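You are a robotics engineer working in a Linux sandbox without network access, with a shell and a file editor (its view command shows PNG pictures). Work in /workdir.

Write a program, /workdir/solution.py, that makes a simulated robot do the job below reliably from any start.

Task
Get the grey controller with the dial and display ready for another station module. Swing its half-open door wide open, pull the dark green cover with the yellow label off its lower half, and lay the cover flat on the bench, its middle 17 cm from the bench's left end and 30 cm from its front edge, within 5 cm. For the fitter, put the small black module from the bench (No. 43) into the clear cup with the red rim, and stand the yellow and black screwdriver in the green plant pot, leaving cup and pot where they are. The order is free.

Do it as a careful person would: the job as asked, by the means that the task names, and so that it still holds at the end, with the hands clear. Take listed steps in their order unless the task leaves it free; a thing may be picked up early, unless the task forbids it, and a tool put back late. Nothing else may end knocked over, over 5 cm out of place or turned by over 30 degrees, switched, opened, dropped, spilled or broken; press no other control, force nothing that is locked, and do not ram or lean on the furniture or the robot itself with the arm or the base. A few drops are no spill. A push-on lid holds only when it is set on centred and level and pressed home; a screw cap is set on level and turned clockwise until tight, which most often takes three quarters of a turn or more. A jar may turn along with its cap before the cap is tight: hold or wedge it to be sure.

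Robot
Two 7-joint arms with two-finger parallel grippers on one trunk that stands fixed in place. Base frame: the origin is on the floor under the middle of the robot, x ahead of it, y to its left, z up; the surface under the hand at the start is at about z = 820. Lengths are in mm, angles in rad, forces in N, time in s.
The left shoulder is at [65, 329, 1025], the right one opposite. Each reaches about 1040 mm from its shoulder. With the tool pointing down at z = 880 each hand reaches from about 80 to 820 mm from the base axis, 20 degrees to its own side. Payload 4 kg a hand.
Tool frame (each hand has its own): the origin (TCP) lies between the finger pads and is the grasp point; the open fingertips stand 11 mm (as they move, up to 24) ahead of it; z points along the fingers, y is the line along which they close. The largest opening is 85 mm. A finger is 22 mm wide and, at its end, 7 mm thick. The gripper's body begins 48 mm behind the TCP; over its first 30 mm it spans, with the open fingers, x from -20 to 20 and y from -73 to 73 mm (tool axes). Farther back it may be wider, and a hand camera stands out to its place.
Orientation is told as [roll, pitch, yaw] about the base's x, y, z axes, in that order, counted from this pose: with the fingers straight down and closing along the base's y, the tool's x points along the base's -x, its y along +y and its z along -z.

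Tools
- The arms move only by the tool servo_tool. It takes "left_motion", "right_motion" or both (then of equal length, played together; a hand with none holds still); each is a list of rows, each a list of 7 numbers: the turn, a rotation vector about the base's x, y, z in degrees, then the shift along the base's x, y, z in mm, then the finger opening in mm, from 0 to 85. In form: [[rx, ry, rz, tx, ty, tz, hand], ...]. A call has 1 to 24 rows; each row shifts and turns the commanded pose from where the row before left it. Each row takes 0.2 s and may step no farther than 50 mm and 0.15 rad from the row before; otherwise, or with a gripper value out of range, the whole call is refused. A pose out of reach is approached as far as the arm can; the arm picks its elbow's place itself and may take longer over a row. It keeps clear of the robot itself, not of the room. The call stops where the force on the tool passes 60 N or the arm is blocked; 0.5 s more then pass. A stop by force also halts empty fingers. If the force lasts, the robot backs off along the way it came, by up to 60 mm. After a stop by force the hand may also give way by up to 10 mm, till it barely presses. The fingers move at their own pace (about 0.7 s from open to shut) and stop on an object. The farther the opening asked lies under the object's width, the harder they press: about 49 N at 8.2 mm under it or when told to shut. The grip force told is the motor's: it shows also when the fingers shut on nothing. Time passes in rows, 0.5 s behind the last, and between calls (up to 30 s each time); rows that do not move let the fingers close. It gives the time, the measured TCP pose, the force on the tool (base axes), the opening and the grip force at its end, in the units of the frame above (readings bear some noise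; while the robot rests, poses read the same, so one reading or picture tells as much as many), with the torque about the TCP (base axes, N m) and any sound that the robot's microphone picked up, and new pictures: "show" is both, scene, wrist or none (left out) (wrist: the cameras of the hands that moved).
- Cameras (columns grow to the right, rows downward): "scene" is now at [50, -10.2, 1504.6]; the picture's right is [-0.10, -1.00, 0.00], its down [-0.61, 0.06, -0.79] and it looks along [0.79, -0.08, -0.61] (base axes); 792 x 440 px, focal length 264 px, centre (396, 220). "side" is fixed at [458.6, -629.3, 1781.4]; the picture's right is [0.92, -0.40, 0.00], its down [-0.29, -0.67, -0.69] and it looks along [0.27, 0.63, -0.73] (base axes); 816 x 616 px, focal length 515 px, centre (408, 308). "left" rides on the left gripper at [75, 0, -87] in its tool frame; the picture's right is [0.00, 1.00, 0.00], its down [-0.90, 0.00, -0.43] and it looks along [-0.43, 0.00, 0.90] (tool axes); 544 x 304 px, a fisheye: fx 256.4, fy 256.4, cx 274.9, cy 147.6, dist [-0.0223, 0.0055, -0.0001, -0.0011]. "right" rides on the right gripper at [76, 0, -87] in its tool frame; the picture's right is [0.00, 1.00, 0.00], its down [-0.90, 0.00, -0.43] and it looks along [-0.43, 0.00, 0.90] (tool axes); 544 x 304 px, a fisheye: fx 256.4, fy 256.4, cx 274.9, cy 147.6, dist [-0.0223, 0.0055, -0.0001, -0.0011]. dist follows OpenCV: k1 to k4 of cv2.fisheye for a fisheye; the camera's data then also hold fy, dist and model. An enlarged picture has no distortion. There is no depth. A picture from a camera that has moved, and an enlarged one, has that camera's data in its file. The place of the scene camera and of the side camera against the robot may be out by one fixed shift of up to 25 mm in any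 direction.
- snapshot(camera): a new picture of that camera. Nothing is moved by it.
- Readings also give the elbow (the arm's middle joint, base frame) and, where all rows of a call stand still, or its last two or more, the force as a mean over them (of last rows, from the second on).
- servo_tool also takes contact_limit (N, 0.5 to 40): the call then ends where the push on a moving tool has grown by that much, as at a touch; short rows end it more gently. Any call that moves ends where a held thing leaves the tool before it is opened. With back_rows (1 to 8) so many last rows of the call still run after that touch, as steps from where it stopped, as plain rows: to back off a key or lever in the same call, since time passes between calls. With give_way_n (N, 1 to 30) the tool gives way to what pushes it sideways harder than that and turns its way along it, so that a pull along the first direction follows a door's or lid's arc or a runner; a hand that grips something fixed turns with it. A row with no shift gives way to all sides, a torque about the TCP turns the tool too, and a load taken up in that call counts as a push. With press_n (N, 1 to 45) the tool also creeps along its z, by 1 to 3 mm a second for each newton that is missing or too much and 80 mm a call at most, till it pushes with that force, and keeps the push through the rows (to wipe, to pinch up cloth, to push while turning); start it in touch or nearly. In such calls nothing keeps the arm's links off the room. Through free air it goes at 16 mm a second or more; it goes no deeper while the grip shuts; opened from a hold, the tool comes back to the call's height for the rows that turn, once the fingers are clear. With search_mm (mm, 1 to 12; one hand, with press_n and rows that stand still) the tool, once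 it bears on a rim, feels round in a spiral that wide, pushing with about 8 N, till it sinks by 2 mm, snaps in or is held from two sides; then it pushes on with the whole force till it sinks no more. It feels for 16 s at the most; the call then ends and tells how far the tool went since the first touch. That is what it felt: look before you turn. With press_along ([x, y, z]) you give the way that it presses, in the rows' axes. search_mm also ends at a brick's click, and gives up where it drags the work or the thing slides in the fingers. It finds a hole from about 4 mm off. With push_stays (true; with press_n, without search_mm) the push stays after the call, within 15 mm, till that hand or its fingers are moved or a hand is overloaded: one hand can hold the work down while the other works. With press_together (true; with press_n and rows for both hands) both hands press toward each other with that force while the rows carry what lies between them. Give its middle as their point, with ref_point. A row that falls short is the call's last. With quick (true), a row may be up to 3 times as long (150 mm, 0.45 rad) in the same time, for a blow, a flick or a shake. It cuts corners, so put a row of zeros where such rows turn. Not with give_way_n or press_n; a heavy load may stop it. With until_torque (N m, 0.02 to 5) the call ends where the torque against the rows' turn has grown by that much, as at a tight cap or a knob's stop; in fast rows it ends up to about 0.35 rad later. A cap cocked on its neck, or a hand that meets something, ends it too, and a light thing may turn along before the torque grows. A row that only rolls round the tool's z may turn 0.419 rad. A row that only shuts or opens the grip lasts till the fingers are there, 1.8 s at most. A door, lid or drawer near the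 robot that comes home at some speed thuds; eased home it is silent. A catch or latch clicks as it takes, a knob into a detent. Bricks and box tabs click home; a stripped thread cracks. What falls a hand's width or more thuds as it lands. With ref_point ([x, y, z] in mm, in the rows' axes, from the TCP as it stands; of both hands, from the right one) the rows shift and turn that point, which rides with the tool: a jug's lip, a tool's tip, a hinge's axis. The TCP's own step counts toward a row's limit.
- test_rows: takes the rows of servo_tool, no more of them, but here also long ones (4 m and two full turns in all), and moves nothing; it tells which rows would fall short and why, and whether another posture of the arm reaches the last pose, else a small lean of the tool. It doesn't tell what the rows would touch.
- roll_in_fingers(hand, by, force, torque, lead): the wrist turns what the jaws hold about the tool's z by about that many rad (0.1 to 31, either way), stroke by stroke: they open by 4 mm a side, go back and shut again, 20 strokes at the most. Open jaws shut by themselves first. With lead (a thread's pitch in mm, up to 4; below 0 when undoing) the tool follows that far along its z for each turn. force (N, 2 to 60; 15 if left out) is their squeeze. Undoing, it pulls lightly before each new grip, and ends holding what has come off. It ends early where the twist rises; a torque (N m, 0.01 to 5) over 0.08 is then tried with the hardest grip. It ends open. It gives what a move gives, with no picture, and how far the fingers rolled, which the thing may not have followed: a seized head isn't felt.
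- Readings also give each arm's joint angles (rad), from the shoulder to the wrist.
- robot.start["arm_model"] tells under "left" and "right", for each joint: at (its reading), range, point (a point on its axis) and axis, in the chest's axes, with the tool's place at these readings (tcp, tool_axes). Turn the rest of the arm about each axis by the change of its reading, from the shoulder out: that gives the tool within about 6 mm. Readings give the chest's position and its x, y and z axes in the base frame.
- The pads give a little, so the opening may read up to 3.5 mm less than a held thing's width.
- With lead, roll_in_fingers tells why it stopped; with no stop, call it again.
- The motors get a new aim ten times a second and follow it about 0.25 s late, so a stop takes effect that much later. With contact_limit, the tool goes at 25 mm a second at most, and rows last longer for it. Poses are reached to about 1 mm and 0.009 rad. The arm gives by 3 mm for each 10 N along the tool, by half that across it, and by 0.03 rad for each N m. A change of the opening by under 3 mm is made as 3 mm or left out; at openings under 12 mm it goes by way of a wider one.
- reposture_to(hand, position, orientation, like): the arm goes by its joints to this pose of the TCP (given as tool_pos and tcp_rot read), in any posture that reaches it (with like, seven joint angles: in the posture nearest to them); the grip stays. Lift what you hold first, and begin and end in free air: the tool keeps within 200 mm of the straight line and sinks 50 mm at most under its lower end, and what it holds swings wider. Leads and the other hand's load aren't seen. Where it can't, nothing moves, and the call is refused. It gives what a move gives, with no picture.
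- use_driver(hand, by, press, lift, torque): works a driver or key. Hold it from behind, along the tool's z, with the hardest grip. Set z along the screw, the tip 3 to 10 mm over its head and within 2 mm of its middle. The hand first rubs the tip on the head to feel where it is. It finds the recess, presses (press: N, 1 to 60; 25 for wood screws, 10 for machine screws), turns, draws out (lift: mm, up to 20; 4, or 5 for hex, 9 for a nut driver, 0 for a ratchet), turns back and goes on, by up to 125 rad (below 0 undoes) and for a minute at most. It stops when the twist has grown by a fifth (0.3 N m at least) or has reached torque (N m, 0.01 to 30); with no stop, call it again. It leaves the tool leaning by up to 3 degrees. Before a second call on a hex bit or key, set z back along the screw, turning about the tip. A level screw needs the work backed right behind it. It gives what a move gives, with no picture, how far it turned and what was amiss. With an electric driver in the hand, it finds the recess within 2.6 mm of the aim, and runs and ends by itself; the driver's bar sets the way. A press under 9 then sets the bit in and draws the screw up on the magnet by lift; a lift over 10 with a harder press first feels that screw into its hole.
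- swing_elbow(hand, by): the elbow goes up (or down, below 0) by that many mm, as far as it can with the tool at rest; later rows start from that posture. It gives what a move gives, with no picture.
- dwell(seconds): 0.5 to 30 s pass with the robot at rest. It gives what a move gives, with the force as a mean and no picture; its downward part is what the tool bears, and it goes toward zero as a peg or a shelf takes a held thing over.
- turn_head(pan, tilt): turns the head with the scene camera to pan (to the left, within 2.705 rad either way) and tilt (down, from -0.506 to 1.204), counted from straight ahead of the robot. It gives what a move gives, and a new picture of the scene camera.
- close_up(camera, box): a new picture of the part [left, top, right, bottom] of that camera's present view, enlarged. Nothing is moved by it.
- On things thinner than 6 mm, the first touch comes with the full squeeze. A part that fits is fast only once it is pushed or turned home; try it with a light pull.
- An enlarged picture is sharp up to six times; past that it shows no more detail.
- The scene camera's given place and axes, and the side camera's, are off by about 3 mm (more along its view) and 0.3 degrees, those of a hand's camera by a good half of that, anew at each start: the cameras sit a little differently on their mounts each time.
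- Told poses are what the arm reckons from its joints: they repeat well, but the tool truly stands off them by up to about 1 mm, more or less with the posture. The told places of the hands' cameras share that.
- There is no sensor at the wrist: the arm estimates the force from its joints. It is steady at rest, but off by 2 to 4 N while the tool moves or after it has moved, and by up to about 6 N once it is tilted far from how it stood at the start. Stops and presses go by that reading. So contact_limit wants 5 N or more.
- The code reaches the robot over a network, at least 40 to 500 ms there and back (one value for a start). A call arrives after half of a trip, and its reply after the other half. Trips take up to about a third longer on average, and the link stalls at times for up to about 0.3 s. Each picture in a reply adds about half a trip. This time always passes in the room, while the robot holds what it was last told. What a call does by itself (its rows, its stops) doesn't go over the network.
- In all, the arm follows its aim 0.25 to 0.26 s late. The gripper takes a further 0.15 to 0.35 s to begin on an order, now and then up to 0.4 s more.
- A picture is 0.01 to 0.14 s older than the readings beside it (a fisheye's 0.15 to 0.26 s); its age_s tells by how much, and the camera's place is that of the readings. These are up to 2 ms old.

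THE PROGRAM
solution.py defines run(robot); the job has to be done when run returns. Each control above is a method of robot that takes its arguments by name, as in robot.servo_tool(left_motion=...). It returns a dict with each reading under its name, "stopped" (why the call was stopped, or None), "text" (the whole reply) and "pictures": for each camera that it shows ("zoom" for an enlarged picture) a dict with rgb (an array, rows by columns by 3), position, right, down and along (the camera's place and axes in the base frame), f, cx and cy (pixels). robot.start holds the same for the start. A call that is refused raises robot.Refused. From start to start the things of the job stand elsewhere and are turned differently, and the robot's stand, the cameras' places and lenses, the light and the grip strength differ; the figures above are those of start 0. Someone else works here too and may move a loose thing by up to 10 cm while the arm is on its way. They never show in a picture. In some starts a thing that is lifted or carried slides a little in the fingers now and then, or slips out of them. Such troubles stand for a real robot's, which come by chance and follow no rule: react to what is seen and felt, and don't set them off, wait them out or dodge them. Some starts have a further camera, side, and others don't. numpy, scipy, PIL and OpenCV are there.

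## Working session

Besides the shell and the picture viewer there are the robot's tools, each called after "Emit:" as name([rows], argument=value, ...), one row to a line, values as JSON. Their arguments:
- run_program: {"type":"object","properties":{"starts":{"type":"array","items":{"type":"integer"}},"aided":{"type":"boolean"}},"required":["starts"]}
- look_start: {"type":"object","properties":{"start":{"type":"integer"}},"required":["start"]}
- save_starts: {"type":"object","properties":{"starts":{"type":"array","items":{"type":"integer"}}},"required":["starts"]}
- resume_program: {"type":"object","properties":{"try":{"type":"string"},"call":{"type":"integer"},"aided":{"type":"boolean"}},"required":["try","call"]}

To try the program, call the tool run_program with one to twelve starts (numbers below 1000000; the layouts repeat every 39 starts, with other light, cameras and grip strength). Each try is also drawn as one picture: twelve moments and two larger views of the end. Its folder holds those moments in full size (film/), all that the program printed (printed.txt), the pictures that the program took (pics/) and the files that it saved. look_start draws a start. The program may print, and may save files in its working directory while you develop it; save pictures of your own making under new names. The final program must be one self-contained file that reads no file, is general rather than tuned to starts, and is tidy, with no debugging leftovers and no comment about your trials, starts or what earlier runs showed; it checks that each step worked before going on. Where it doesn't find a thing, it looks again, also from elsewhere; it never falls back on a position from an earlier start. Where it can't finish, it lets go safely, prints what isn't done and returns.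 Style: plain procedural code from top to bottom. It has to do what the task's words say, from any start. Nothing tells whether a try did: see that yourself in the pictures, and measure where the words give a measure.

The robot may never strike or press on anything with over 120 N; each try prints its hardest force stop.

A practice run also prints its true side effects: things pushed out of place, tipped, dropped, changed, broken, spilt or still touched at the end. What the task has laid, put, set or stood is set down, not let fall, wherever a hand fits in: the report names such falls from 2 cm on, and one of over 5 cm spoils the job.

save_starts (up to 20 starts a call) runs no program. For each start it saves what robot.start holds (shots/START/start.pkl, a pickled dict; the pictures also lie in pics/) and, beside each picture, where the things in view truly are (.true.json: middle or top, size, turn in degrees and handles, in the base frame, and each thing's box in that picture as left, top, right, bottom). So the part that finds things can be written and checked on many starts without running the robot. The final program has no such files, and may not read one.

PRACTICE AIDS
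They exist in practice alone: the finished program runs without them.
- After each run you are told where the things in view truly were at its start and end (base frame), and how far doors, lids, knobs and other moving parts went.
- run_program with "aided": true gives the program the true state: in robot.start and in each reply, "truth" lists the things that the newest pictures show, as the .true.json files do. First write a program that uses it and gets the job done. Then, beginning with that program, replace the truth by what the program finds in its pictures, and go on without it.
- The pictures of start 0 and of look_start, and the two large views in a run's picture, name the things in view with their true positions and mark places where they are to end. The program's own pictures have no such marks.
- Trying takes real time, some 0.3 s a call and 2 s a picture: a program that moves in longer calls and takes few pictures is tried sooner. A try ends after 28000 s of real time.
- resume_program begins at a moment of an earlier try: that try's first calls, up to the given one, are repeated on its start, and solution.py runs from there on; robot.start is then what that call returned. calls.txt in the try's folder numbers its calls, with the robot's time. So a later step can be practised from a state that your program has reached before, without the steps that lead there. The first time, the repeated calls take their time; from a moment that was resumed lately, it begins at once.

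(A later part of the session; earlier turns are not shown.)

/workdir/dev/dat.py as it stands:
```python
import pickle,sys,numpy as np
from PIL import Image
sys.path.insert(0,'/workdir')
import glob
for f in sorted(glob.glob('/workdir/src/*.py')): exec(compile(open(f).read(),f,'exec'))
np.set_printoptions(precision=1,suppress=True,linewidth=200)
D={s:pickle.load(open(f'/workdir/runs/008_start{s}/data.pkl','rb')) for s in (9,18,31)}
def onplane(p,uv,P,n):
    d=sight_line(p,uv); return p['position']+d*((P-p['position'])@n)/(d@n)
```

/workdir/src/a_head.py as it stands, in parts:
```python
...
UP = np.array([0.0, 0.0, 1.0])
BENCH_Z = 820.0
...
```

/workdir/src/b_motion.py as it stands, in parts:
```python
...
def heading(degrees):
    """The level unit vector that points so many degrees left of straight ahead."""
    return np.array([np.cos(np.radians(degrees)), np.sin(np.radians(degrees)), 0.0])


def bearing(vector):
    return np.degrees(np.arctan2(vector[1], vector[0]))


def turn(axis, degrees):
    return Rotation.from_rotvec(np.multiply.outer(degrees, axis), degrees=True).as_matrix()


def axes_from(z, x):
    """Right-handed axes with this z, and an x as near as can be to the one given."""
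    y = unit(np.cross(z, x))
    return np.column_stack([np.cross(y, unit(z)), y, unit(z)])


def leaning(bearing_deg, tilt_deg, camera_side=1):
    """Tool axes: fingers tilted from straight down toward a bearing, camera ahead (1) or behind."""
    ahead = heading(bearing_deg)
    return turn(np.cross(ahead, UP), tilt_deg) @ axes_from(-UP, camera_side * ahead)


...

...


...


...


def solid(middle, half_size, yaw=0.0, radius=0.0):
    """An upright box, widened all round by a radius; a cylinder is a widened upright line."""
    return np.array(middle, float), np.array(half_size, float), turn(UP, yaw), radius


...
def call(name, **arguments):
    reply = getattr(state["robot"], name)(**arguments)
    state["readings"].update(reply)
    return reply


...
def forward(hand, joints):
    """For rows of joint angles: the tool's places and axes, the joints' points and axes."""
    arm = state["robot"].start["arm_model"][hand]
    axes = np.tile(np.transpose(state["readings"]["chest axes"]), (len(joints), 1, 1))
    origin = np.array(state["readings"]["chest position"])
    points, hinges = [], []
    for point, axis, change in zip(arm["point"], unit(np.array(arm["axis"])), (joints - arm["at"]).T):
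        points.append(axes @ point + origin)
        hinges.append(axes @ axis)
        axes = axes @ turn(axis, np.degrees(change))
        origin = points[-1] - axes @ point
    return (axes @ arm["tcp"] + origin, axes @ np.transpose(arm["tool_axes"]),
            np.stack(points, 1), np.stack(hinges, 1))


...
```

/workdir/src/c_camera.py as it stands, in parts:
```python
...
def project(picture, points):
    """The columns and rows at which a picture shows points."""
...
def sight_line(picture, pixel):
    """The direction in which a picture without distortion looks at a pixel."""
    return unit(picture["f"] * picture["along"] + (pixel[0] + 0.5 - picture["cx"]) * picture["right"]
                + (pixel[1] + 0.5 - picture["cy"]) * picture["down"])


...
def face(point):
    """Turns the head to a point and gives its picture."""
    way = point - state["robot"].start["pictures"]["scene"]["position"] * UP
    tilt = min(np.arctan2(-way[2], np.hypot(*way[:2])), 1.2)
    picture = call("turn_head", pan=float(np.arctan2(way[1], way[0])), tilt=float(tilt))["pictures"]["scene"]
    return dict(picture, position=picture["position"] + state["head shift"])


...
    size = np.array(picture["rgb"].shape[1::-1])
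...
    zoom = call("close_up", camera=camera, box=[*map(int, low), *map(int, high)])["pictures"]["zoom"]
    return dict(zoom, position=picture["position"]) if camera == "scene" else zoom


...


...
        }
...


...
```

```bash
cd /workdir
python3 - <<'E'
s=open('src/c_camera.py').read()
a=s.index('def enlarge')
s=s[:a]+'''def enlarge(camera, picture, points):
    """A close-up that shows these points, given the camera's present picture."""
    size = np.array(picture["rgb"].shape[1::-1])
    pixels = project(picture, points)
    low = np.clip(pixels.min(0), 0, size - 30)
    high = np.clip(pixels.max(0), low + 30, size)
    zoom = call("close_up", camera=camera, box=[*map(int, low), *map(int, high)])["pictures"]["zoom"]
    return dict(zoom, position=picture["position"]) if camera == "scene" else zoom


def ramp(values, none, full):
    return np.clip((values - none) / (full - none), 0, 1)


def tints(picture):
    """Maps, from 0 to 1, of how each pixel differs from the bench's wood around it."""
    if "tints" not in picture:
        rgb = cv2.GaussianBlur(picture["rgb"].astype(np.float32), (0, 0), 0.6) + 10
        red, green, blue = cv2.split(rgb)
        chroma = np.log(np.dstack([red / green, green / blue]))
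        woody = (np.abs(chroma - [0.11, 0.22]) < 0.13).all(2) & (green > 70)
        usual = np.median(rgb[woody], 0) if woody.any() else np.array([210, 185, 150])
        woody = (np.abs(chroma + np.diff(np.log(usual))) < [0.06, 0.09]).all(2) & (green > 0.45 * usual[1])
        weighted = np.dstack([rgb, np.ones_like(red)]) * woody[..., None]
        nearby = cv2.blur(cv2.blur(weighted, (61, 61)), (61, 61)) + 0.02 * np.append(usual, 1)
        wood = nearby[..., :3] / nearby[..., 3:]
        against = np.log(rgb / wood)
        brightness = np.exp(against.max(2))
        greenness = ramp(np.log(green / np.maximum(red, blue)), 0.15, 0.35)
        picture["tints"] = {
            "top": (np.log(red / blue) > 0.75 * np.log(usual[0] / usual[2])) & (red > 0.55 * usual[0]),
            "warm": ramp((red - blue) / (wood[..., 0] - wood[..., 2]), 0.4, 0.7),
            "dark": ramp(brightness, 0.72, 0.52) * (1 - greenness) * ramp(np.log(blue / red), 0.6, 0.4),
            "green": greenness,
            "yellow": ramp(against[..., 1] - against[..., 2], 0.1, 0.25) * (red > 0.9 * green) * (brightness > 0.4),
            "red": ramp(against @ [1, -1.54, 0.54], 0.03, 0.15),
        }
    return picture["tints"]


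def from_above(picture, tint, window, height):
    """A tint's map as seen from above on a level plane, 1 mm a pixel, and each pixel's place."""
    low, high = window
    places = np.dstack(np.meshgrid(np.arange(low[0], high[0]), np.arange(low[1], high[1]), [height], indexing="ij"))
    pixels = project(picture, places).astype(np.float32)
    return cv2.remap(tints(picture)[tint].astype(np.float32), pixels, None, cv2.INTER_LINEAR), places


def patches(mask, least=1):
    """The rows and columns of each connected patch of a mask, the largest first."""
    found = ndimage.value_indices(ndimage.label(mask)[0], ignore_value=0).values()
    return sorted((patch for patch in found if len(patch[0]) >= least), key=lambda patch: -len(patch[0]))


def tidied(mask, gap, thinnest):
    """A mask with its small gaps closed and its thin parts removed."""
    mask = mask.astype(np.uint8)
    for step, size in ((cv2.MORPH_CLOSE, gap), (cv2.MORPH_OPEN, thinnest)):
        mask = cv2.morphologyEx(mask, step, cv2.getStructuringElement(cv2.MORPH_ELLIPSE, (size, size)))
    return mask


def footprint(places):
    """The middle, length, width and bearing of the least level rectangle round some places."""
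    middle, sides, angle = cv2.minAreaRect(places[:, :2].astype(np.float32))
    return np.array([*middle, places[0, 2]]), max(sides), min(sides), angle + 90 * (sides[1] > sides[0])


def covered(picture, sums, points):
    """The total of a map, given summed along its rows, inside the outline of points; and that area."""
    corners = cv2.convexHull(project(picture, points).astype(np.float32))[:, 0].astype(float)
    sides = np.roll(corners, -1, 0) - corners
    spots = corners + np.linspace(0.0125, 0.9875, 40)[:, None, None] * sides
    values = ndimage.map_coordinates(sums, [spots[..., 1], np.minimum(spots[..., 0] - 0.5, sums.shape[1] - 1)], order=1)
    return values.mean(0) @ sides[:, 1], spots[..., 0].mean(0) @ sides[:, 1]


def fit_outline(picture, parts, pose_of, guesses, steps):
    """Fits a thing's convex parts, each given as (points, map of what speaks for it), to a picture.

    Gives the pose, the total that its parts cover and each part's mean.
    """
    summed = [(points, np.cumsum(weights, 1, dtype=float)) for points, weights in parts]

    def shares(values):
        return np.array([covered(picture, sums, placed(points, pose_of(values))) for points, sums in summed])

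    def misfit(values):
        return -shares(values)[:, 0].sum()

    first = np.array(min(guesses, key=misfit), float)
    options = {"initial_simplex": np.vstack([first, first + np.diag(steps)]), "xatol": 0.1, "fatol": np.inf}
    best = optimize.minimize(misfit, first, method="Nelder-Mead", options=options).x
    totals, areas = shares(best).T
    return pose_of(best), totals.sum(), totals / areas
'''
open('src/c_camera.py','w').write(s)
s=open('src/b_motion.py').read()
s=s.replace('''def solid(''','''def placed(points, pose):
    """Points given in a thing's own axes, in the base frame."""
    return pose[0] + np.asarray(points) @ pose[1].T


def block(low, high):
    return np.array(list(itertools.product(*zip(low, high))), float)


def rings(*sections):
    """Points of a thing that is round about its z, from pairs of height and radius."""
    return np.array([radius * heading(angle) + z * UP for z, radius in sections for angle in range(0, 360, 12)])


def solid(''')
open('src/b_motion.py','w').write(s)
E
cat > src/d_find.py <<'E'


# ---------------------------------------------------------------- the things

# The cover, from the middle of its face: x to the right, y up, z out of the face.
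COVER = block([-106, -52.5, -3], [106, 52.5, 0])
COVER_LABEL = block([-14, 30.8, 0], [86, 46.2, 0])
COVER_LOGO = block([36.7, -45, 0], [49.3, -32.4, 0])
COVER_FIN = np.array([0, -24.5, 0])
DOOR_HINGE = np.array([-190, 0, 4])
# The module, from its middle: x toward its label's end, z up through its ridge.
MODULE = block([-22, -11, -13], [22, 11, 9.5])
MODULE_LABEL = block([4.5, -8.5, 9.5], [18, 8.5, 9.5])
MODULE_RIDGE = np.array([-2.2, 0, 9.5])
# The screwdriver, from the middle of its black grip: z toward its tip.
DRIVER_GRIP = rings((-33, 16), (8, 16), (33, 12))
DRIVER_CAP = rings((-48, 8), (-43, 14), (-34, 16))
DRIVER_NECK = rings((34, 12), (50, 13), (56, 10))
DRIVER_SHAFT = rings((58, 3), (166, 3))
DRIVER_TIP = 166.0
POT = rings((0, 46), (104, 62), (120, 65))
CUP_HEIGHT, CUP_RADIUS = 95.0, 40.0


def around(place, reach):
    return place[:2] - reach, place[:2] + reach


def find_bench(picture):
    """The pose of the bench top's front left corner, x along its left end, or None."""
    seen, places = from_above(picture, "top", ([120, -700], [800, 650]), BENCH_Z)
    for rows, columns in patches(tidied(seen > 0.5, 9, 21), 150000)[:1]:
        left = [places[row, columns[rows == row].max()] for row in np.unique(rows)[80:440:8]]
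        front = [places[rows[columns == column].min(), column] for column in np.unique(columns)[-760:-80:8]]
        yaws = np.arange(-25, 25, 0.1)
        across = np.array(left) @ turn(UP, yaws)[..., 1].T
        along = np.array(front) @ turn(UP, yaws)[..., 0].T
        scatter = np.abs(np.vstack([edge - np.median(edge, 0) for edge in (across, along)])).clip(0, 8).mean(0)
        best = scatter.argmin()
        if scatter[best] < 4:
            axes = turn(UP, yaws[best])
            return axes @ [np.median(along[:, best]), np.median(across[:, best]), BENCH_Z], axes
    return None


def cover_marks(picture):
    """The pixels of the yellow patches in a picture, and those of the teal ones."""
    red, green, blue = cv2.split(cv2.GaussianBlur(picture["rgb"].astype(np.float32), (0, 0), 0.7))
    marks = []
    for strength in (np.minimum(red, green) - 1.3 * blue, np.minimum(green, blue) - 1.1 * red):
        peak = cv2.dilate(strength, np.ones((11, 11)))
        mask = tidied((strength > peak / 2) & (peak > 22), 5, 1)
        marks.append([np.column_stack(patch[::-1]) for patch in patches(mask, 30)[:25]])
    return marks


def outline_measures(pixels):
    """An outline's centre, and its half length along columns and rows if it lies about level."""
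    moments = cv2.moments(cv2.convexHull(pixels.astype(np.float32)))
    column, row, wide, skew = np.array([moments[key] for key in ("m10", "m01", "mu20", "mu11")]) / (moments["m00"] + 1e-6)
    return np.array([column, row, np.sqrt(3 * wide), skew * np.sqrt(3 / (wide + 1e-6))])


def guess_covers(picture, axes):
    """Rough poses of an upright cover with these axes: one for each yellow strip on a dark ground."""
    guesses = []
    for pixels in cover_marks(picture)[0]:
        column, row, half_length, _ = outline_measures(pixels)
        sight = sight_line(picture, (column, row))
        label = COVER_LABEL - COVER_LABEL.mean(0)
        at_a_metre = outline_measures(project(picture, placed(label, (picture["position"] + 1000 * sight, axes))))
        distance = 1000 * at_a_metre[2] / (half_length + 0.5)
        pose = (picture["position"] + distance * sight - axes @ COVER_LABEL.mean(0), axes)
        ground = cv2.getRectSubPix(picture["rgb"], (5, 5), project(picture, pose[0]).tolist())
        if 500 < distance < 1500 and np.ptp(pixels[:, 1]) < 0.7 * half_length and ground.mean() < 90:
            guesses.append(pose)
    return guesses


def find_cover(picture, guess, free_to_tip=False):
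    """The cover's pose near a guess, from its label and logo in a close-up, or None."""
    def pose_of(values):
        return guess[0] + values[:3], guess[1] @ Rotation.from_rotvec(values[3:], degrees=True).as_matrix()

    def misfit(values, seen):
        label, logo = (outline_measures(project(picture, placed(mark, pose_of(values)))) for mark in (COVER_LABEL, COVER_LOGO))
        return np.r_[(np.r_[label, logo[:2]] - seen) * 50 / seen[2], values[3:] * [0.01 if free_to_tip else 1, 1, 1]]

    labels, logos = cover_marks(picture)
    fits = [optimize.least_squares(misfit, np.ones(6), diff_step=0.01, max_nfev=30,
                                   args=[np.r_[outline_measures(label) + [0, 0, 0.5, 0], outline_measures(logo)[:2]]])
            for label in labels[:4] for logo in logos[:4]]
    fits = [fit for fit in fits if fit.cost < 4 and np.linalg.norm(fit.x[:3]) < 150]
    return pose_of(min(fits, key=lambda fit: fit.cost).x) if fits else None


def find_laid_cover(picture, window):
    """The pose of the cover if it lies on the bench with its label up, or None."""
    dark, places = from_above(picture, "dark", window, BENCH_Z + 3)
    yellow = from_above(picture, "yellow", window, BENCH_Z + 3)[0]
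    for patch in patches(tidied(dark > 0.5, 23, 61), 14000):
        middle, length, width, yaw = footprint(places[patch])
        for axes in turn(UP, [yaw, yaw + 180]):
            spots = placed(np.linspace([0, 38.5, 0], [80, 38.5, 0], 30), (middle, axes)) - places[0, 0]
            labelled = ndimage.map_coordinates(cv2.dilate(yellow, np.ones((9, 9))), spots.T[:2], order=1).mean() > 0.6
            if labelled and 185 < length < 250 and 80 < width < 140:
                tint = tints(picture)
                parts = [(COVER, 2 * (tint["dark"] + tint["yellow"]) - 1), (COVER_LABEL, 6 * tint["yellow"] - 3)]
                return fit_outline(picture, parts, lambda v: (middle + [v[0], v[1], 0], turn(UP, v[2]) @ axes),
                                   [[0, 0, 0]], [3, 3, 2])[0]
    return None


def door_pose(mount, angle):
    """The door's pose at the height of the cover's middle: x from the hinge outward, y into its face."""
    yaw = bearing(mount[1][:, 0]) - angle
    return placed(DOOR_HINGE, mount), np.column_stack([heading(yaw), heading(yaw - 90), -UP])


def find_door(picture, mount):
    """How many degrees the door is open, from the white sheet inside it, or None."""
    light = np.log(cv2.GaussianBlur(picture["rgb"].min(2).astype(np.float32), (0, 0), 0.7) + 10)

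    def border(margin):
        near, far, top, bottom = 27 - margin, 204 + margin, -133 - margin, 5 + margin
        corners = np.array([[near, 14, top], [far, 14, top], [far, 14, bottom], [near, 14, bottom]])
        return np.linspace(corners, np.roll(corners, 1, 0), 20)

    def contrast(angle):
        bands = np.array([border(margin) for margin in (-1, -3, -5, -7, 1, 3, 5, 7)])
        pixels = project(picture, placed(bands, door_pose(mount, angle)))
        values = ndimage.map_coordinates(light, [pixels[..., 1], pixels[..., 0]], order=1)
        return np.clip(values[:4] - values[4:], -0.4, 0.4).mean()

    angle = max(np.arange(30, 171, 0.5), key=contrast)
    return angle if contrast(angle) > 0.15 else None


def find_cup(picture, window):
    """The pose of the foot of the cup with the red rim, or None."""
    red, places = from_above(picture, "red", window, BENCH_Z + CUP_HEIGHT - 3)
    off_rim = np.hypot(*np.mgrid[-52:53, -52:53]) - (CUP_RADIUS - 0.7)
    rim, beside = np.exp(-(off_rim / 1.8) ** 2), np.exp(-((np.abs(off_rim) - 9) / 2) ** 2)
    match = cv2.filter2D(red, -1, rim / rim.sum() - beside / beside.sum(), borderType=cv2.BORDER_CONSTANT)
    best = np.unravel_index(match.argmax(), match.shape)
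    note("cup", match[best])
    return (np.array([*places[best][:2], BENCH_Z]), np.eye(3)) if match[best] > 0.2 else None


def find_pot(picture, window):
    """The pose of the green pot's foot, or None."""
    green, places = from_above(picture, "green", window, BENCH_Z + 70)
    tint = tints(picture)
    weights = tint["green"] - tint["warm"] * (1 - tint["yellow"])
    for patch in patches(tidied(green > 0.5, 9, 15), 6000)[:3]:
        pose, _, means = fit_outline(picture, [(POT, weights)], lambda v: (np.array([*v, BENCH_Z]), np.eye(3)),
                                     [places[patch].mean(0)[:2]], [10, 10])
        note("pot", means)
        if means[0] > 0.45:
            return pose
    return None


def find_screwdriver(picture, window, pot=None):
    """The screwdriver's pose, lying on the bench or leaning on the pot's rim, or None."""
    def lying(values):
        return np.array([*values[:2], BENCH_Z + 15.5]), axes_from(heading(values[2]), UP)

    def standing(values):
        axes = leaning(values[0], np.clip(values[1], 8, 45))
        rim = pot[0] + 118 * UP - 61 * heading(values[0])
        return rim + 13 * axes[:, 0] - (DRIVER_TIP + (116 + 13 * axes[2, 0]) / axes[2, 2]) * axes[:, 2] + [*values[2:], 0], axes

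    tint = tints(picture)
    black = 0.3 + 0.7 * tint["dark"] - 1.3 * np.maximum(tint["warm"], tint["green"])
    yellow = 2 * tint["yellow"] - 1 + 0.7 * tint["dark"]
    parts = [(DRIVER_GRIP, black), (DRIVER_CAP, yellow), (DRIVER_NECK, yellow), (DRIVER_SHAFT, black + 0.5)]
    dark, places = from_above(picture, "dark", window, BENCH_Z + 15.5)
    fits = []
    for patch in patches(tidied(dark > 0.4, 7, 15), 900):
        middle, length, _, yaw = footprint(places[patch])
        if length < 130:
            fits.append(fit_outline(picture, parts, lying, [[*middle[:2], yaw + a] for a in range(0, 360, 4)], [4, 4, 3]))
    if pot is not None:
        guesses = [[way, lean, 0, 0] for way in range(0, 360, 10) for lean in (15, 25, 38)]
        fit = fit_outline(picture, parts[:3], lambda v: standing([*v[:2], *np.clip(v[2:], -6, 6)]), guesses, [6, 4, 2, 2])
        fits.append(fit)
    note("driver", [(f[0][0], round(f[1]), f[2]) for f in fits if f[2][1:3].max() > -0.3])
    fits = [fit for fit in fits if fit[2][0] > 0.2 and fit[2][1:3].mean() > 0]
    return max(fits, key=lambda fit: fit[1])[0] if fits else None


def guess_modules(picture, window):
    """The places of dark patches of about the module's size."""
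    dark, places = from_above(picture, "dark", window, BENCH_Z + 14)
    prints = [footprint(places[patch]) for patch in patches(tidied(dark > 0.5, 5, 11), 350)]
    return [middle for middle, length, width, _ in prints if length < 90 and width < 65]


def find_module(picture, guess):
    """The module's pose near a place, on its foot or tumbled, and how well that fits, up to 1."""
    tint = tints(picture)
    body = 0.2 + 0.8 * tint["dark"] - 1.2 * np.maximum(tint["warm"], tint["green"]) * (1 - tint["dark"])
    label = 1 - 1.5 * tint["dark"] - 2 * tint["warm"]
    fits = []
    for height, tipped, parts in ((17, turn([0, 1, 0], -10), [(MODULE, body), (MODULE_LABEL, label)]),
                                  (11, turn([1, 0, 0], 90), [(MODULE, body)]),
                                  (22, turn([0, 1, 0], 90), [(MODULE, body)])):
        guesses = [[*(guess[:2] + shift), yaw] for yaw in range(0, 360, 20) for shift in itertools.product((-6, 0, 6), repeat=2)]
        fits.append(fit_outline(picture, parts, lambda v: (np.array([*v[:2], BENCH_Z + height]), turn(UP, v[2]) @ tipped),
                                guesses, [3, 3, 8]))
    note("module", [(round(f[1]), f[2]) for f in fits])
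    pose, _, means = max(fits, key=lambda fit: fit[1])
    return pose, means[0]
E
cat > dev/tp.py <<'E'
from dat import *
import time
np.set_printoptions(precision=2)
def note(*a): print('      .',*a)
def err(p,t,yaw=None): return None if p is None else ((p[0]-t['centre'])[:2].round(1),None if yaw is None else round((bearing(p[1][:,yaw[0]])-t['yaw']-yaw[1]+180)%360-180,1))
for s,d in D.items():
    T,G=d['T'],d['G']; t0=time.time(); print('=====',s)
    b=find_bench(d['bench']); print('bench',b[0]-(G+[-300,170,0]),bearing(b[1][:,0]))
    ax=axes_from(-b[1][:,0],-b[1][:,1]); cov=G+[390,-150,403.5]
    g=guess_covers(d['wall'],ax); print('guess',[x[0]-cov for x in g])
    c1=find_cover(d['wallz'],g[0]); c2=find_cover(d['lookz'],c1); print('cover',c1[0]-cov,c2[0]-cov)
    for k in d:
        if k.startswith(('wall','bench','z ')): d[k]['position']=d[k]['position']+c2[0]-c1[0]
    b=find_bench(d['bench']); print('bench',b[0]-(G+[-300,170,0]),bearing(b[1][:,0]),'door',find_door(d['look'],c2),find_door(d['wall2z'],c2),find_door(d['wall2'],c2))
    W=(G[:2]+[-330,-800],G[:2]+[340,200])
    for k in('bench','benchL','cup'): print('cup',k,err(find_cup(d[k],W),T['catch cup']))
    for k in('benchR',): pot=find_pot(d[k],W); print('pot',k,err(pot,T['plastic plant pot']))
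    sd=dict(T['flat screwdriver']); sd['centre']=np.array(sd['centre'])-59*heading(sd['yaw'])
    for k in('benchL','sd'): print('sd',k,err(find_screwdriver(d[k],W,pot),sd,(2,0)))
    m=T['station module']; gs=guess_modules(d['benchL'],W); print('mods',[(x-m['centre'])[:2] for x in gs])
    g=min(gs,key=lambda x:np.linalg.norm(x-m['centre']))
    for k in('benchL','z station module','mod','modz'): print('mod',k,err(find_module(d[k],g)[0],m,(0,90)))
    print(time.time()-t0)
E
cd dev; python3 tp.py 2>&1 | sed 's/array//g; s/np.float64//g'
```

```text
===== 9
Traceback (most recent call last):
  File "/workdir/dev/tp.py", line 8, in <module>
    b=find_bench(d['bench']); print('bench',b[0]-(G+[-300,170,0]),bearing(b[1][:,0]))
                                            ~^^^
TypeError: 'NoneType' object is not subscriptable
```

```bash
cd /workdir; ls; ls src dev runs
```

```text
dev
mont.py
pics
runs
shots
solution.py
src
start0
summ.py
summ2.py
dev:
base.py
cam.py
dat.py
fake.py
kin.py
log.py
r1.py
r2.py
r3.py
r4.py
t1.py
tp.py

runs:
003_start0
004_start0
005_start5
006_start1
006_start18
006_start25
006_start31
006_start6
006_start9
007_start1
008_start1
008_start18
008_start31
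008_start6
008_start9

src:
a_head.py
b_motion.py
c_camera.py
d_find.py
```

```bash
cd /workdir; cat src/a_head.py src/b_motion.py
```

```text
"""Opens the controller, lays its cover on the bench, and puts module and screwdriver away.

Lengths are in mm, in the robot's base frame. A pose is a pair (place, axes as columns).
"""
import itertools

import cv2
import numpy as np
from scipy import ndimage, optimize
from scipy.spatial.transform import Rotation

HANDS = ("left", "right")
UP = np.array([0.0, 0.0, 1.0])
BENCH_Z = 820.0
TIPS = 24.0  # how far nearly shut fingertips stand ahead of the TCP
PARKED = np.array([-1.25, 0.3, 0.0, 1.2, 0.0, 1.5, 0.0])  # joints: aside, out of the head's view

state = {}  # the robot, its last readings and the openings asked of it
room = {}  # name -> solid that the arms keep clear of
dice = np.random.default_rng(0)


# ---------------------------------------------------------------- geometry

def unit(vector):
    return vector / np.linalg.norm(vector, axis=-1, keepdims=True)


def heading(degrees):
    """The level unit vector that points so many degrees left of straight ahead."""
    return np.array([np.cos(np.radians(degrees)), np.sin(np.radians(degrees)), 0.0])


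def bearing(vector):
    return np.degrees(np.arctan2(vector[1], vector[0]))


def turn(axis, degrees):
    return Rotation.from_rotvec(np.multiply.outer(degrees, axis), degrees=True).as_matrix()


def axes_from(z, x):
    """Right-handed axes with this z, and an x as near as can be to the one given."""
    y = unit(np.cross(z, x))
    return np.column_stack([np.cross(y, unit(z)), y, unit(z)])


def leaning(bearing_deg, tilt_deg, camera_side=1):
    """Tool axes: fingers tilted from straight down toward a bearing, camera ahead (1) or behind."""
    ahead = heading(bearing_deg)
    return turn(np.cross(ahead, UP), tilt_deg) @ axes_from(-UP, camera_side * ahead)


def backed(pose, distance):
    return pose[0] - distance * pose[1][:, 2], pose[1]


def raised(pose, height):
    return pose[0] + height * UP, pose[1]


def placed(points, pose):
    """Points given in a thing's own axes, in the base frame."""
    return pose[0] + np.asarray(points) @ pose[1].T


def block(low, high):
    return np.array(list(itertools.product(*zip(low, high))), float)


def rings(*sections):
    """Points of a thing that is round about its z, from pairs of height and radius."""
    return np.array([radius * heading(angle) + z * UP for z, radius in sections for angle in range(0, 360, 12)])


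def solid(middle, half_size, yaw=0.0, radius=0.0):
    """An upright box, widened all round by a radius; a cylinder is a widened upright line."""
    return np.array(middle, float), np.array(half_size, float), turn(UP, yaw), radius


def distance_to(shape, points):
    middle, half_size, axes, radius = shape
    beyond = np.abs((points - middle) @ axes) - half_size
    side = np.linalg.norm(np.maximum(beyond[..., :2], 0), axis=-1) - radius
    return np.hypot(np.maximum(side, 0), np.maximum(beyond[..., 2], 0))


# ---------------------------------------------------------------- the robot

def call(name, **arguments):
    reply = getattr(state["robot"], name)(**arguments)
    state["readings"].update(reply)
    return reply


def reading(hand, name):
    return np.array(state["readings"][f"{hand}_{name}"], float)


def tool_pose(hand):
    turned = Rotation.from_euler("xyz", reading(hand, "tcp_rot")).as_matrix()
    return reading(hand, "tool_pos"), turned * [-1, 1, -1]


def forward(hand, joints):
    """For rows of joint angles: the tool's places and axes, the joints' points and axes."""
    arm = state["robot"].start["arm_model"][hand]
    axes = np.tile(np.transpose(state["readings"]["chest axes"]), (len(joints), 1, 1))
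    origin = np.array(state["readings"]["chest position"])
    points, hinges = [], []
    for point, axis, change in zip(arm["point"], unit(np.array(arm["axis"])), (joints - arm["at"]).T):
        points.append(axes @ point + origin)
        hinges.append(axes @ axis)
        axes = axes @ turn(axis, np.degrees(change))
        origin = points[-1] - axes @ point
    return (axes @ arm["tcp"] + origin, axes @ np.transpose(arm["tool_axes"]),
            np.stack(points, 1), np.stack(hinges, 1))


def inverse(hand, joints, places, axes, rounds):
    """The least change of the joints that reaches the poses, and the miss that is left."""
    for _ in range(rounds):
        place, tool, points, hinges = forward(hand, joints)
        twist = Rotation.from_matrix(axes @ tool.swapaxes(1, 2)).as_rotvec()
        error = np.hstack([places - place, 300 * twist])
        miss = np.linalg.norm(error, axis=1)
        error *= np.minimum(1, 120 / (miss[:, None] + 1e-9))
        effect = np.concatenate([np.cross(hinges, place[:, None] - points), 300 * hinges], 2)
        square = effect.swapaxes(1, 2) @ effect + 100 * np.eye(6)
        joints = joints + (effect @ np.linalg.solve(square, error[..., None]))[..., 0]
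    return joints, miss


def arm_balls(hand, joints):
    """Balls that cover the arm, the gripper's body and its cameras: middles and radii."""
    place, tool, points, _ = forward(hand, joints)
    share = np.linspace(0.2, 1, 5)[:, None]
    limbs = [points[:, None, a] * (1 - share) + points[:, None, b] * share for a, b in ((1, 3), (3, 5))]
    on_tool = np.array([[0, 0, -255, 45], [0, 0, -200, 45], [0, 0, -150, 45], [0, 0, -100, 40],
                        [55, 25, -160, 30], [55, -25, -160, 30], [82, 0, -100, 28],
                        [0, 45, -62, 24], [0, -45, -62, 24], [0, 28, -25, 18], [0, -28, -25, 18]])
    balls = place[:, None] + on_tool[:, :3] @ tool.swapaxes(1, 2)
    return np.concatenate(limbs + [balls], 1), np.r_[[55] * 5, [48] * 5, on_tool[:, 3]]


def leeway(hand, joints, touching=()):
    """How much room postures leave, in mm, to things, to the other arm and to the joints' ends."""
    balls, radii = arm_balls(hand, joints)
    gaps = [(distance_to(shape, balls) - radii).min(1) for name, shape in room.items() if name not in touching]
    other = HANDS[hand == "left"]
    other_balls, other_radii = arm_balls(other, reading(other, "joint angles")[None])
    apart = np.linalg.norm(balls[:, :, None] - other_balls[0, :14], axis=-1) - other_radii[:14]
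    gaps.append((apart.min(2) - radii).min(1) - 50)
    folded = np.linalg.norm(balls[:, 12:, None] - balls[:, None, :3], axis=-1).min(2)
    gaps.append((folded - radii[12:]).min(1) - 75)
    low, high = np.transpose(state["robot"].start["arm_model"][hand]["range"])
    low[3] = 0.3  # a straighter elbow steers badly
    gaps.append(150 * np.minimum(joints - low, high - joints).min(1))
    return np.min(gaps, 0)


def rehearse(hand, joints, routes, touching=()):
    """The least leeway on each route (a list of poses joined by straight moves) from its posture."""
    least = np.full(len(routes), np.inf)
    joints = joints.copy()
    for stage in zip(*routes):
        alive = np.flatnonzero(least > 0)
        if not len(alive):
            break
        now = joints[alive]
        place, tool = forward(hand, now)[:2]
        shift = np.array([stage[i][0] for i in alive]) - place
        twist = Rotation.from_matrix(np.array([stage[i][1] for i in alive]) @ tool.swapaxes(1, 2)).as_rotvec()
        steps = 1 + int(max(np.linalg.norm(shift, axis=1).max() / 50, np.linalg.norm(twist, axis=1).max() / 0.2))
        for share in np.arange(1, steps + 1) / steps:
            axes = Rotation.from_rotvec(share * twist).as_matrix() @ tool
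            after, miss = inverse(hand, now, place + share * shift, axes, 3)
            smooth = (miss < 3) & (np.abs(after - now).max(1) < 0.6)
            least[alive] = np.minimum(least[alive], np.where(smooth, leeway(hand, after, touching), -1))
            now = after
        joints[alive] = now
    return least


def choose(routes, costs, hands=HANDS, touching=(), from_here=False):
    """The best route that an arm can follow: (its number, the hand, the first posture), or None."""
    best, best_worth = None, -np.inf
    for hand in hands if routes else ():
        if from_here:
            numbers = np.arange(len(routes))
            joints = np.tile(reading(hand, "joint angles"), (len(routes), 1))
        else:
            seeds = [[swing, 0.6, -swing, 1.5, 0, bend, 0] for swing in (-0.9, 0, 0.6) for bend in (1, -1)]
            numbers = np.repeat(np.arange(len(routes)), len(seeds))
            joints, miss = inverse(hand, np.tile(seeds, (len(routes), 1)),
                                   np.array([routes[i][0][0] for i in numbers]),
                                   np.array([routes[i][0][1] for i in numbers]), 25)
            joints = (joints + np.pi) % (2 * np.pi) - np.pi
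            sound = (miss < 1) & (np.abs(joints[:, [1, 5]]).min(1) > 0.25)
            numbers, joints = numbers[sound], joints[sound]
        least = rehearse(hand, joints, [routes[i] for i in numbers], touching)
        worth = np.where(least > 0, -200 / np.clip(least, 1, 40) - np.array(costs)[numbers], -np.inf)
        worth = worth - 0.2 * np.linalg.norm(joints - reading(hand, "joint angles"), axis=1)
        if len(worth) and worth.max() > best_worth:
            best, best_worth = (numbers[worth.argmax()], hand, joints[worth.argmax()]), worth.max()
    return best


def way_between(hand, start, goal):
    """Postures that lead from one to another round whatever is in the way, or None."""
    spread = np.linspace(0, 0.9, 300)[:, None] * dice.normal(size=(300, 7))
    vias = (start + goal) / 2 + spread
    ways = np.concatenate([np.linspace(start, vias, 16, axis=1), np.linspace(vias, goal, 16, axis=1)[:, 1:]], 1)
    gaps = leeway(hand, ways.reshape(-1, 7)).reshape(len(vias), -1)
    best = np.argmin((np.maximum(45 - gaps, 0) ** 2).mean(1) + 5 * np.linalg.norm(spread, axis=1))
    return ways[best] if gaps[best].min() > min(5, gaps[best, 0] - 2) else None


def one_swing(hand, way):
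    """Whether a single call of reposture_to keeps to this stretch of a way."""
    places = forward(hand, way)[0]
    stray = np.linalg.norm(places - np.linspace(places[0], places[-1], len(way)), axis=1).max()
    sag = min(places[0, 2], places[-1, 2]) - places[:, 2].min()
    bent = np.abs(way - np.linspace(way[0], way[-1], len(way))).max()
    # With shoulder or wrist straight, a pose doesn't settle the posture.
    return stray < 150 and sag < 30 and bent < 0.05 and np.abs(way[-1, [1, 5]]).min() > 0.2


def swing_along(hand, way):
    """Moves an arm as far along a way as one call will take it. Gives the rest of the way, or None."""
    stops = [i for i in range(1, len(way)) if one_swing(hand, way[:i + 1])] or [1]
    while stops:
        rest = way[stops[-1]:]
        place, tool = forward(hand, rest[:1])[:2]
        angles = Rotation.from_matrix(tool[0] * [-1, 1, -1]).as_euler("xyz")
        try:
            reply = call("reposture_to", hand=hand, position=place[0].tolist(),
                         orientation=angles.tolist(), like=rest[0].tolist())
            return None if reply["stopped"] else rest
        except state["robot"].Refused:
            stops = stops[:len(stops) // 2]
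    return None


def take_posture(hand, goal):
    """Moves an arm by its joints. Tells whether it got there."""
    for _ in range(3):
        way = way_between(hand, reading(hand, "joint angles"), goal)
        while way is not None and np.abs(way[0] - reading(hand, "joint angles")).max() < 0.3:
            if np.abs(way[0] - goal).max() < 0.01:
                return True
            way = swing_along(hand, way)
    return False


def move(hand, poses, pace=40.0, **options):
    """Moves the tool straight from pose to pose, by pace mm a row. Tells whether it went all the way."""
    place, tool = tool_pose(hand)
    rows = []
    for next_place, next_tool in poses:
        twist = Rotation.from_matrix(next_tool @ tool.T).as_rotvec(degrees=True)
        shift = next_place - place
        count = 1 + int(max(np.linalg.norm(shift), 6 * np.linalg.norm(twist)) / pace)
        rows += [[*(twist / count).tolist(), *(shift / count).tolist(), state[hand]]] * count
        place, tool = next_place, next_tool
    for first in range(0, len(rows), 24):
        if call("servo_tool", **{hand + "_motion": rows[first:first + 24]}, **options)["stopped"]:
            return False
    return np.linalg.norm(tool_pose(hand)[0] - place) < 8


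def grip(hand, opening):
    """Sets the fingers' opening and gives the one that they came to."""
    state[hand] = float(opening)
    call("servo_tool", **{hand + "_motion": [[0, 0, 0, 0, 0, 0, state[hand]]] * 2})
    return float(reading(hand, "width"))
```

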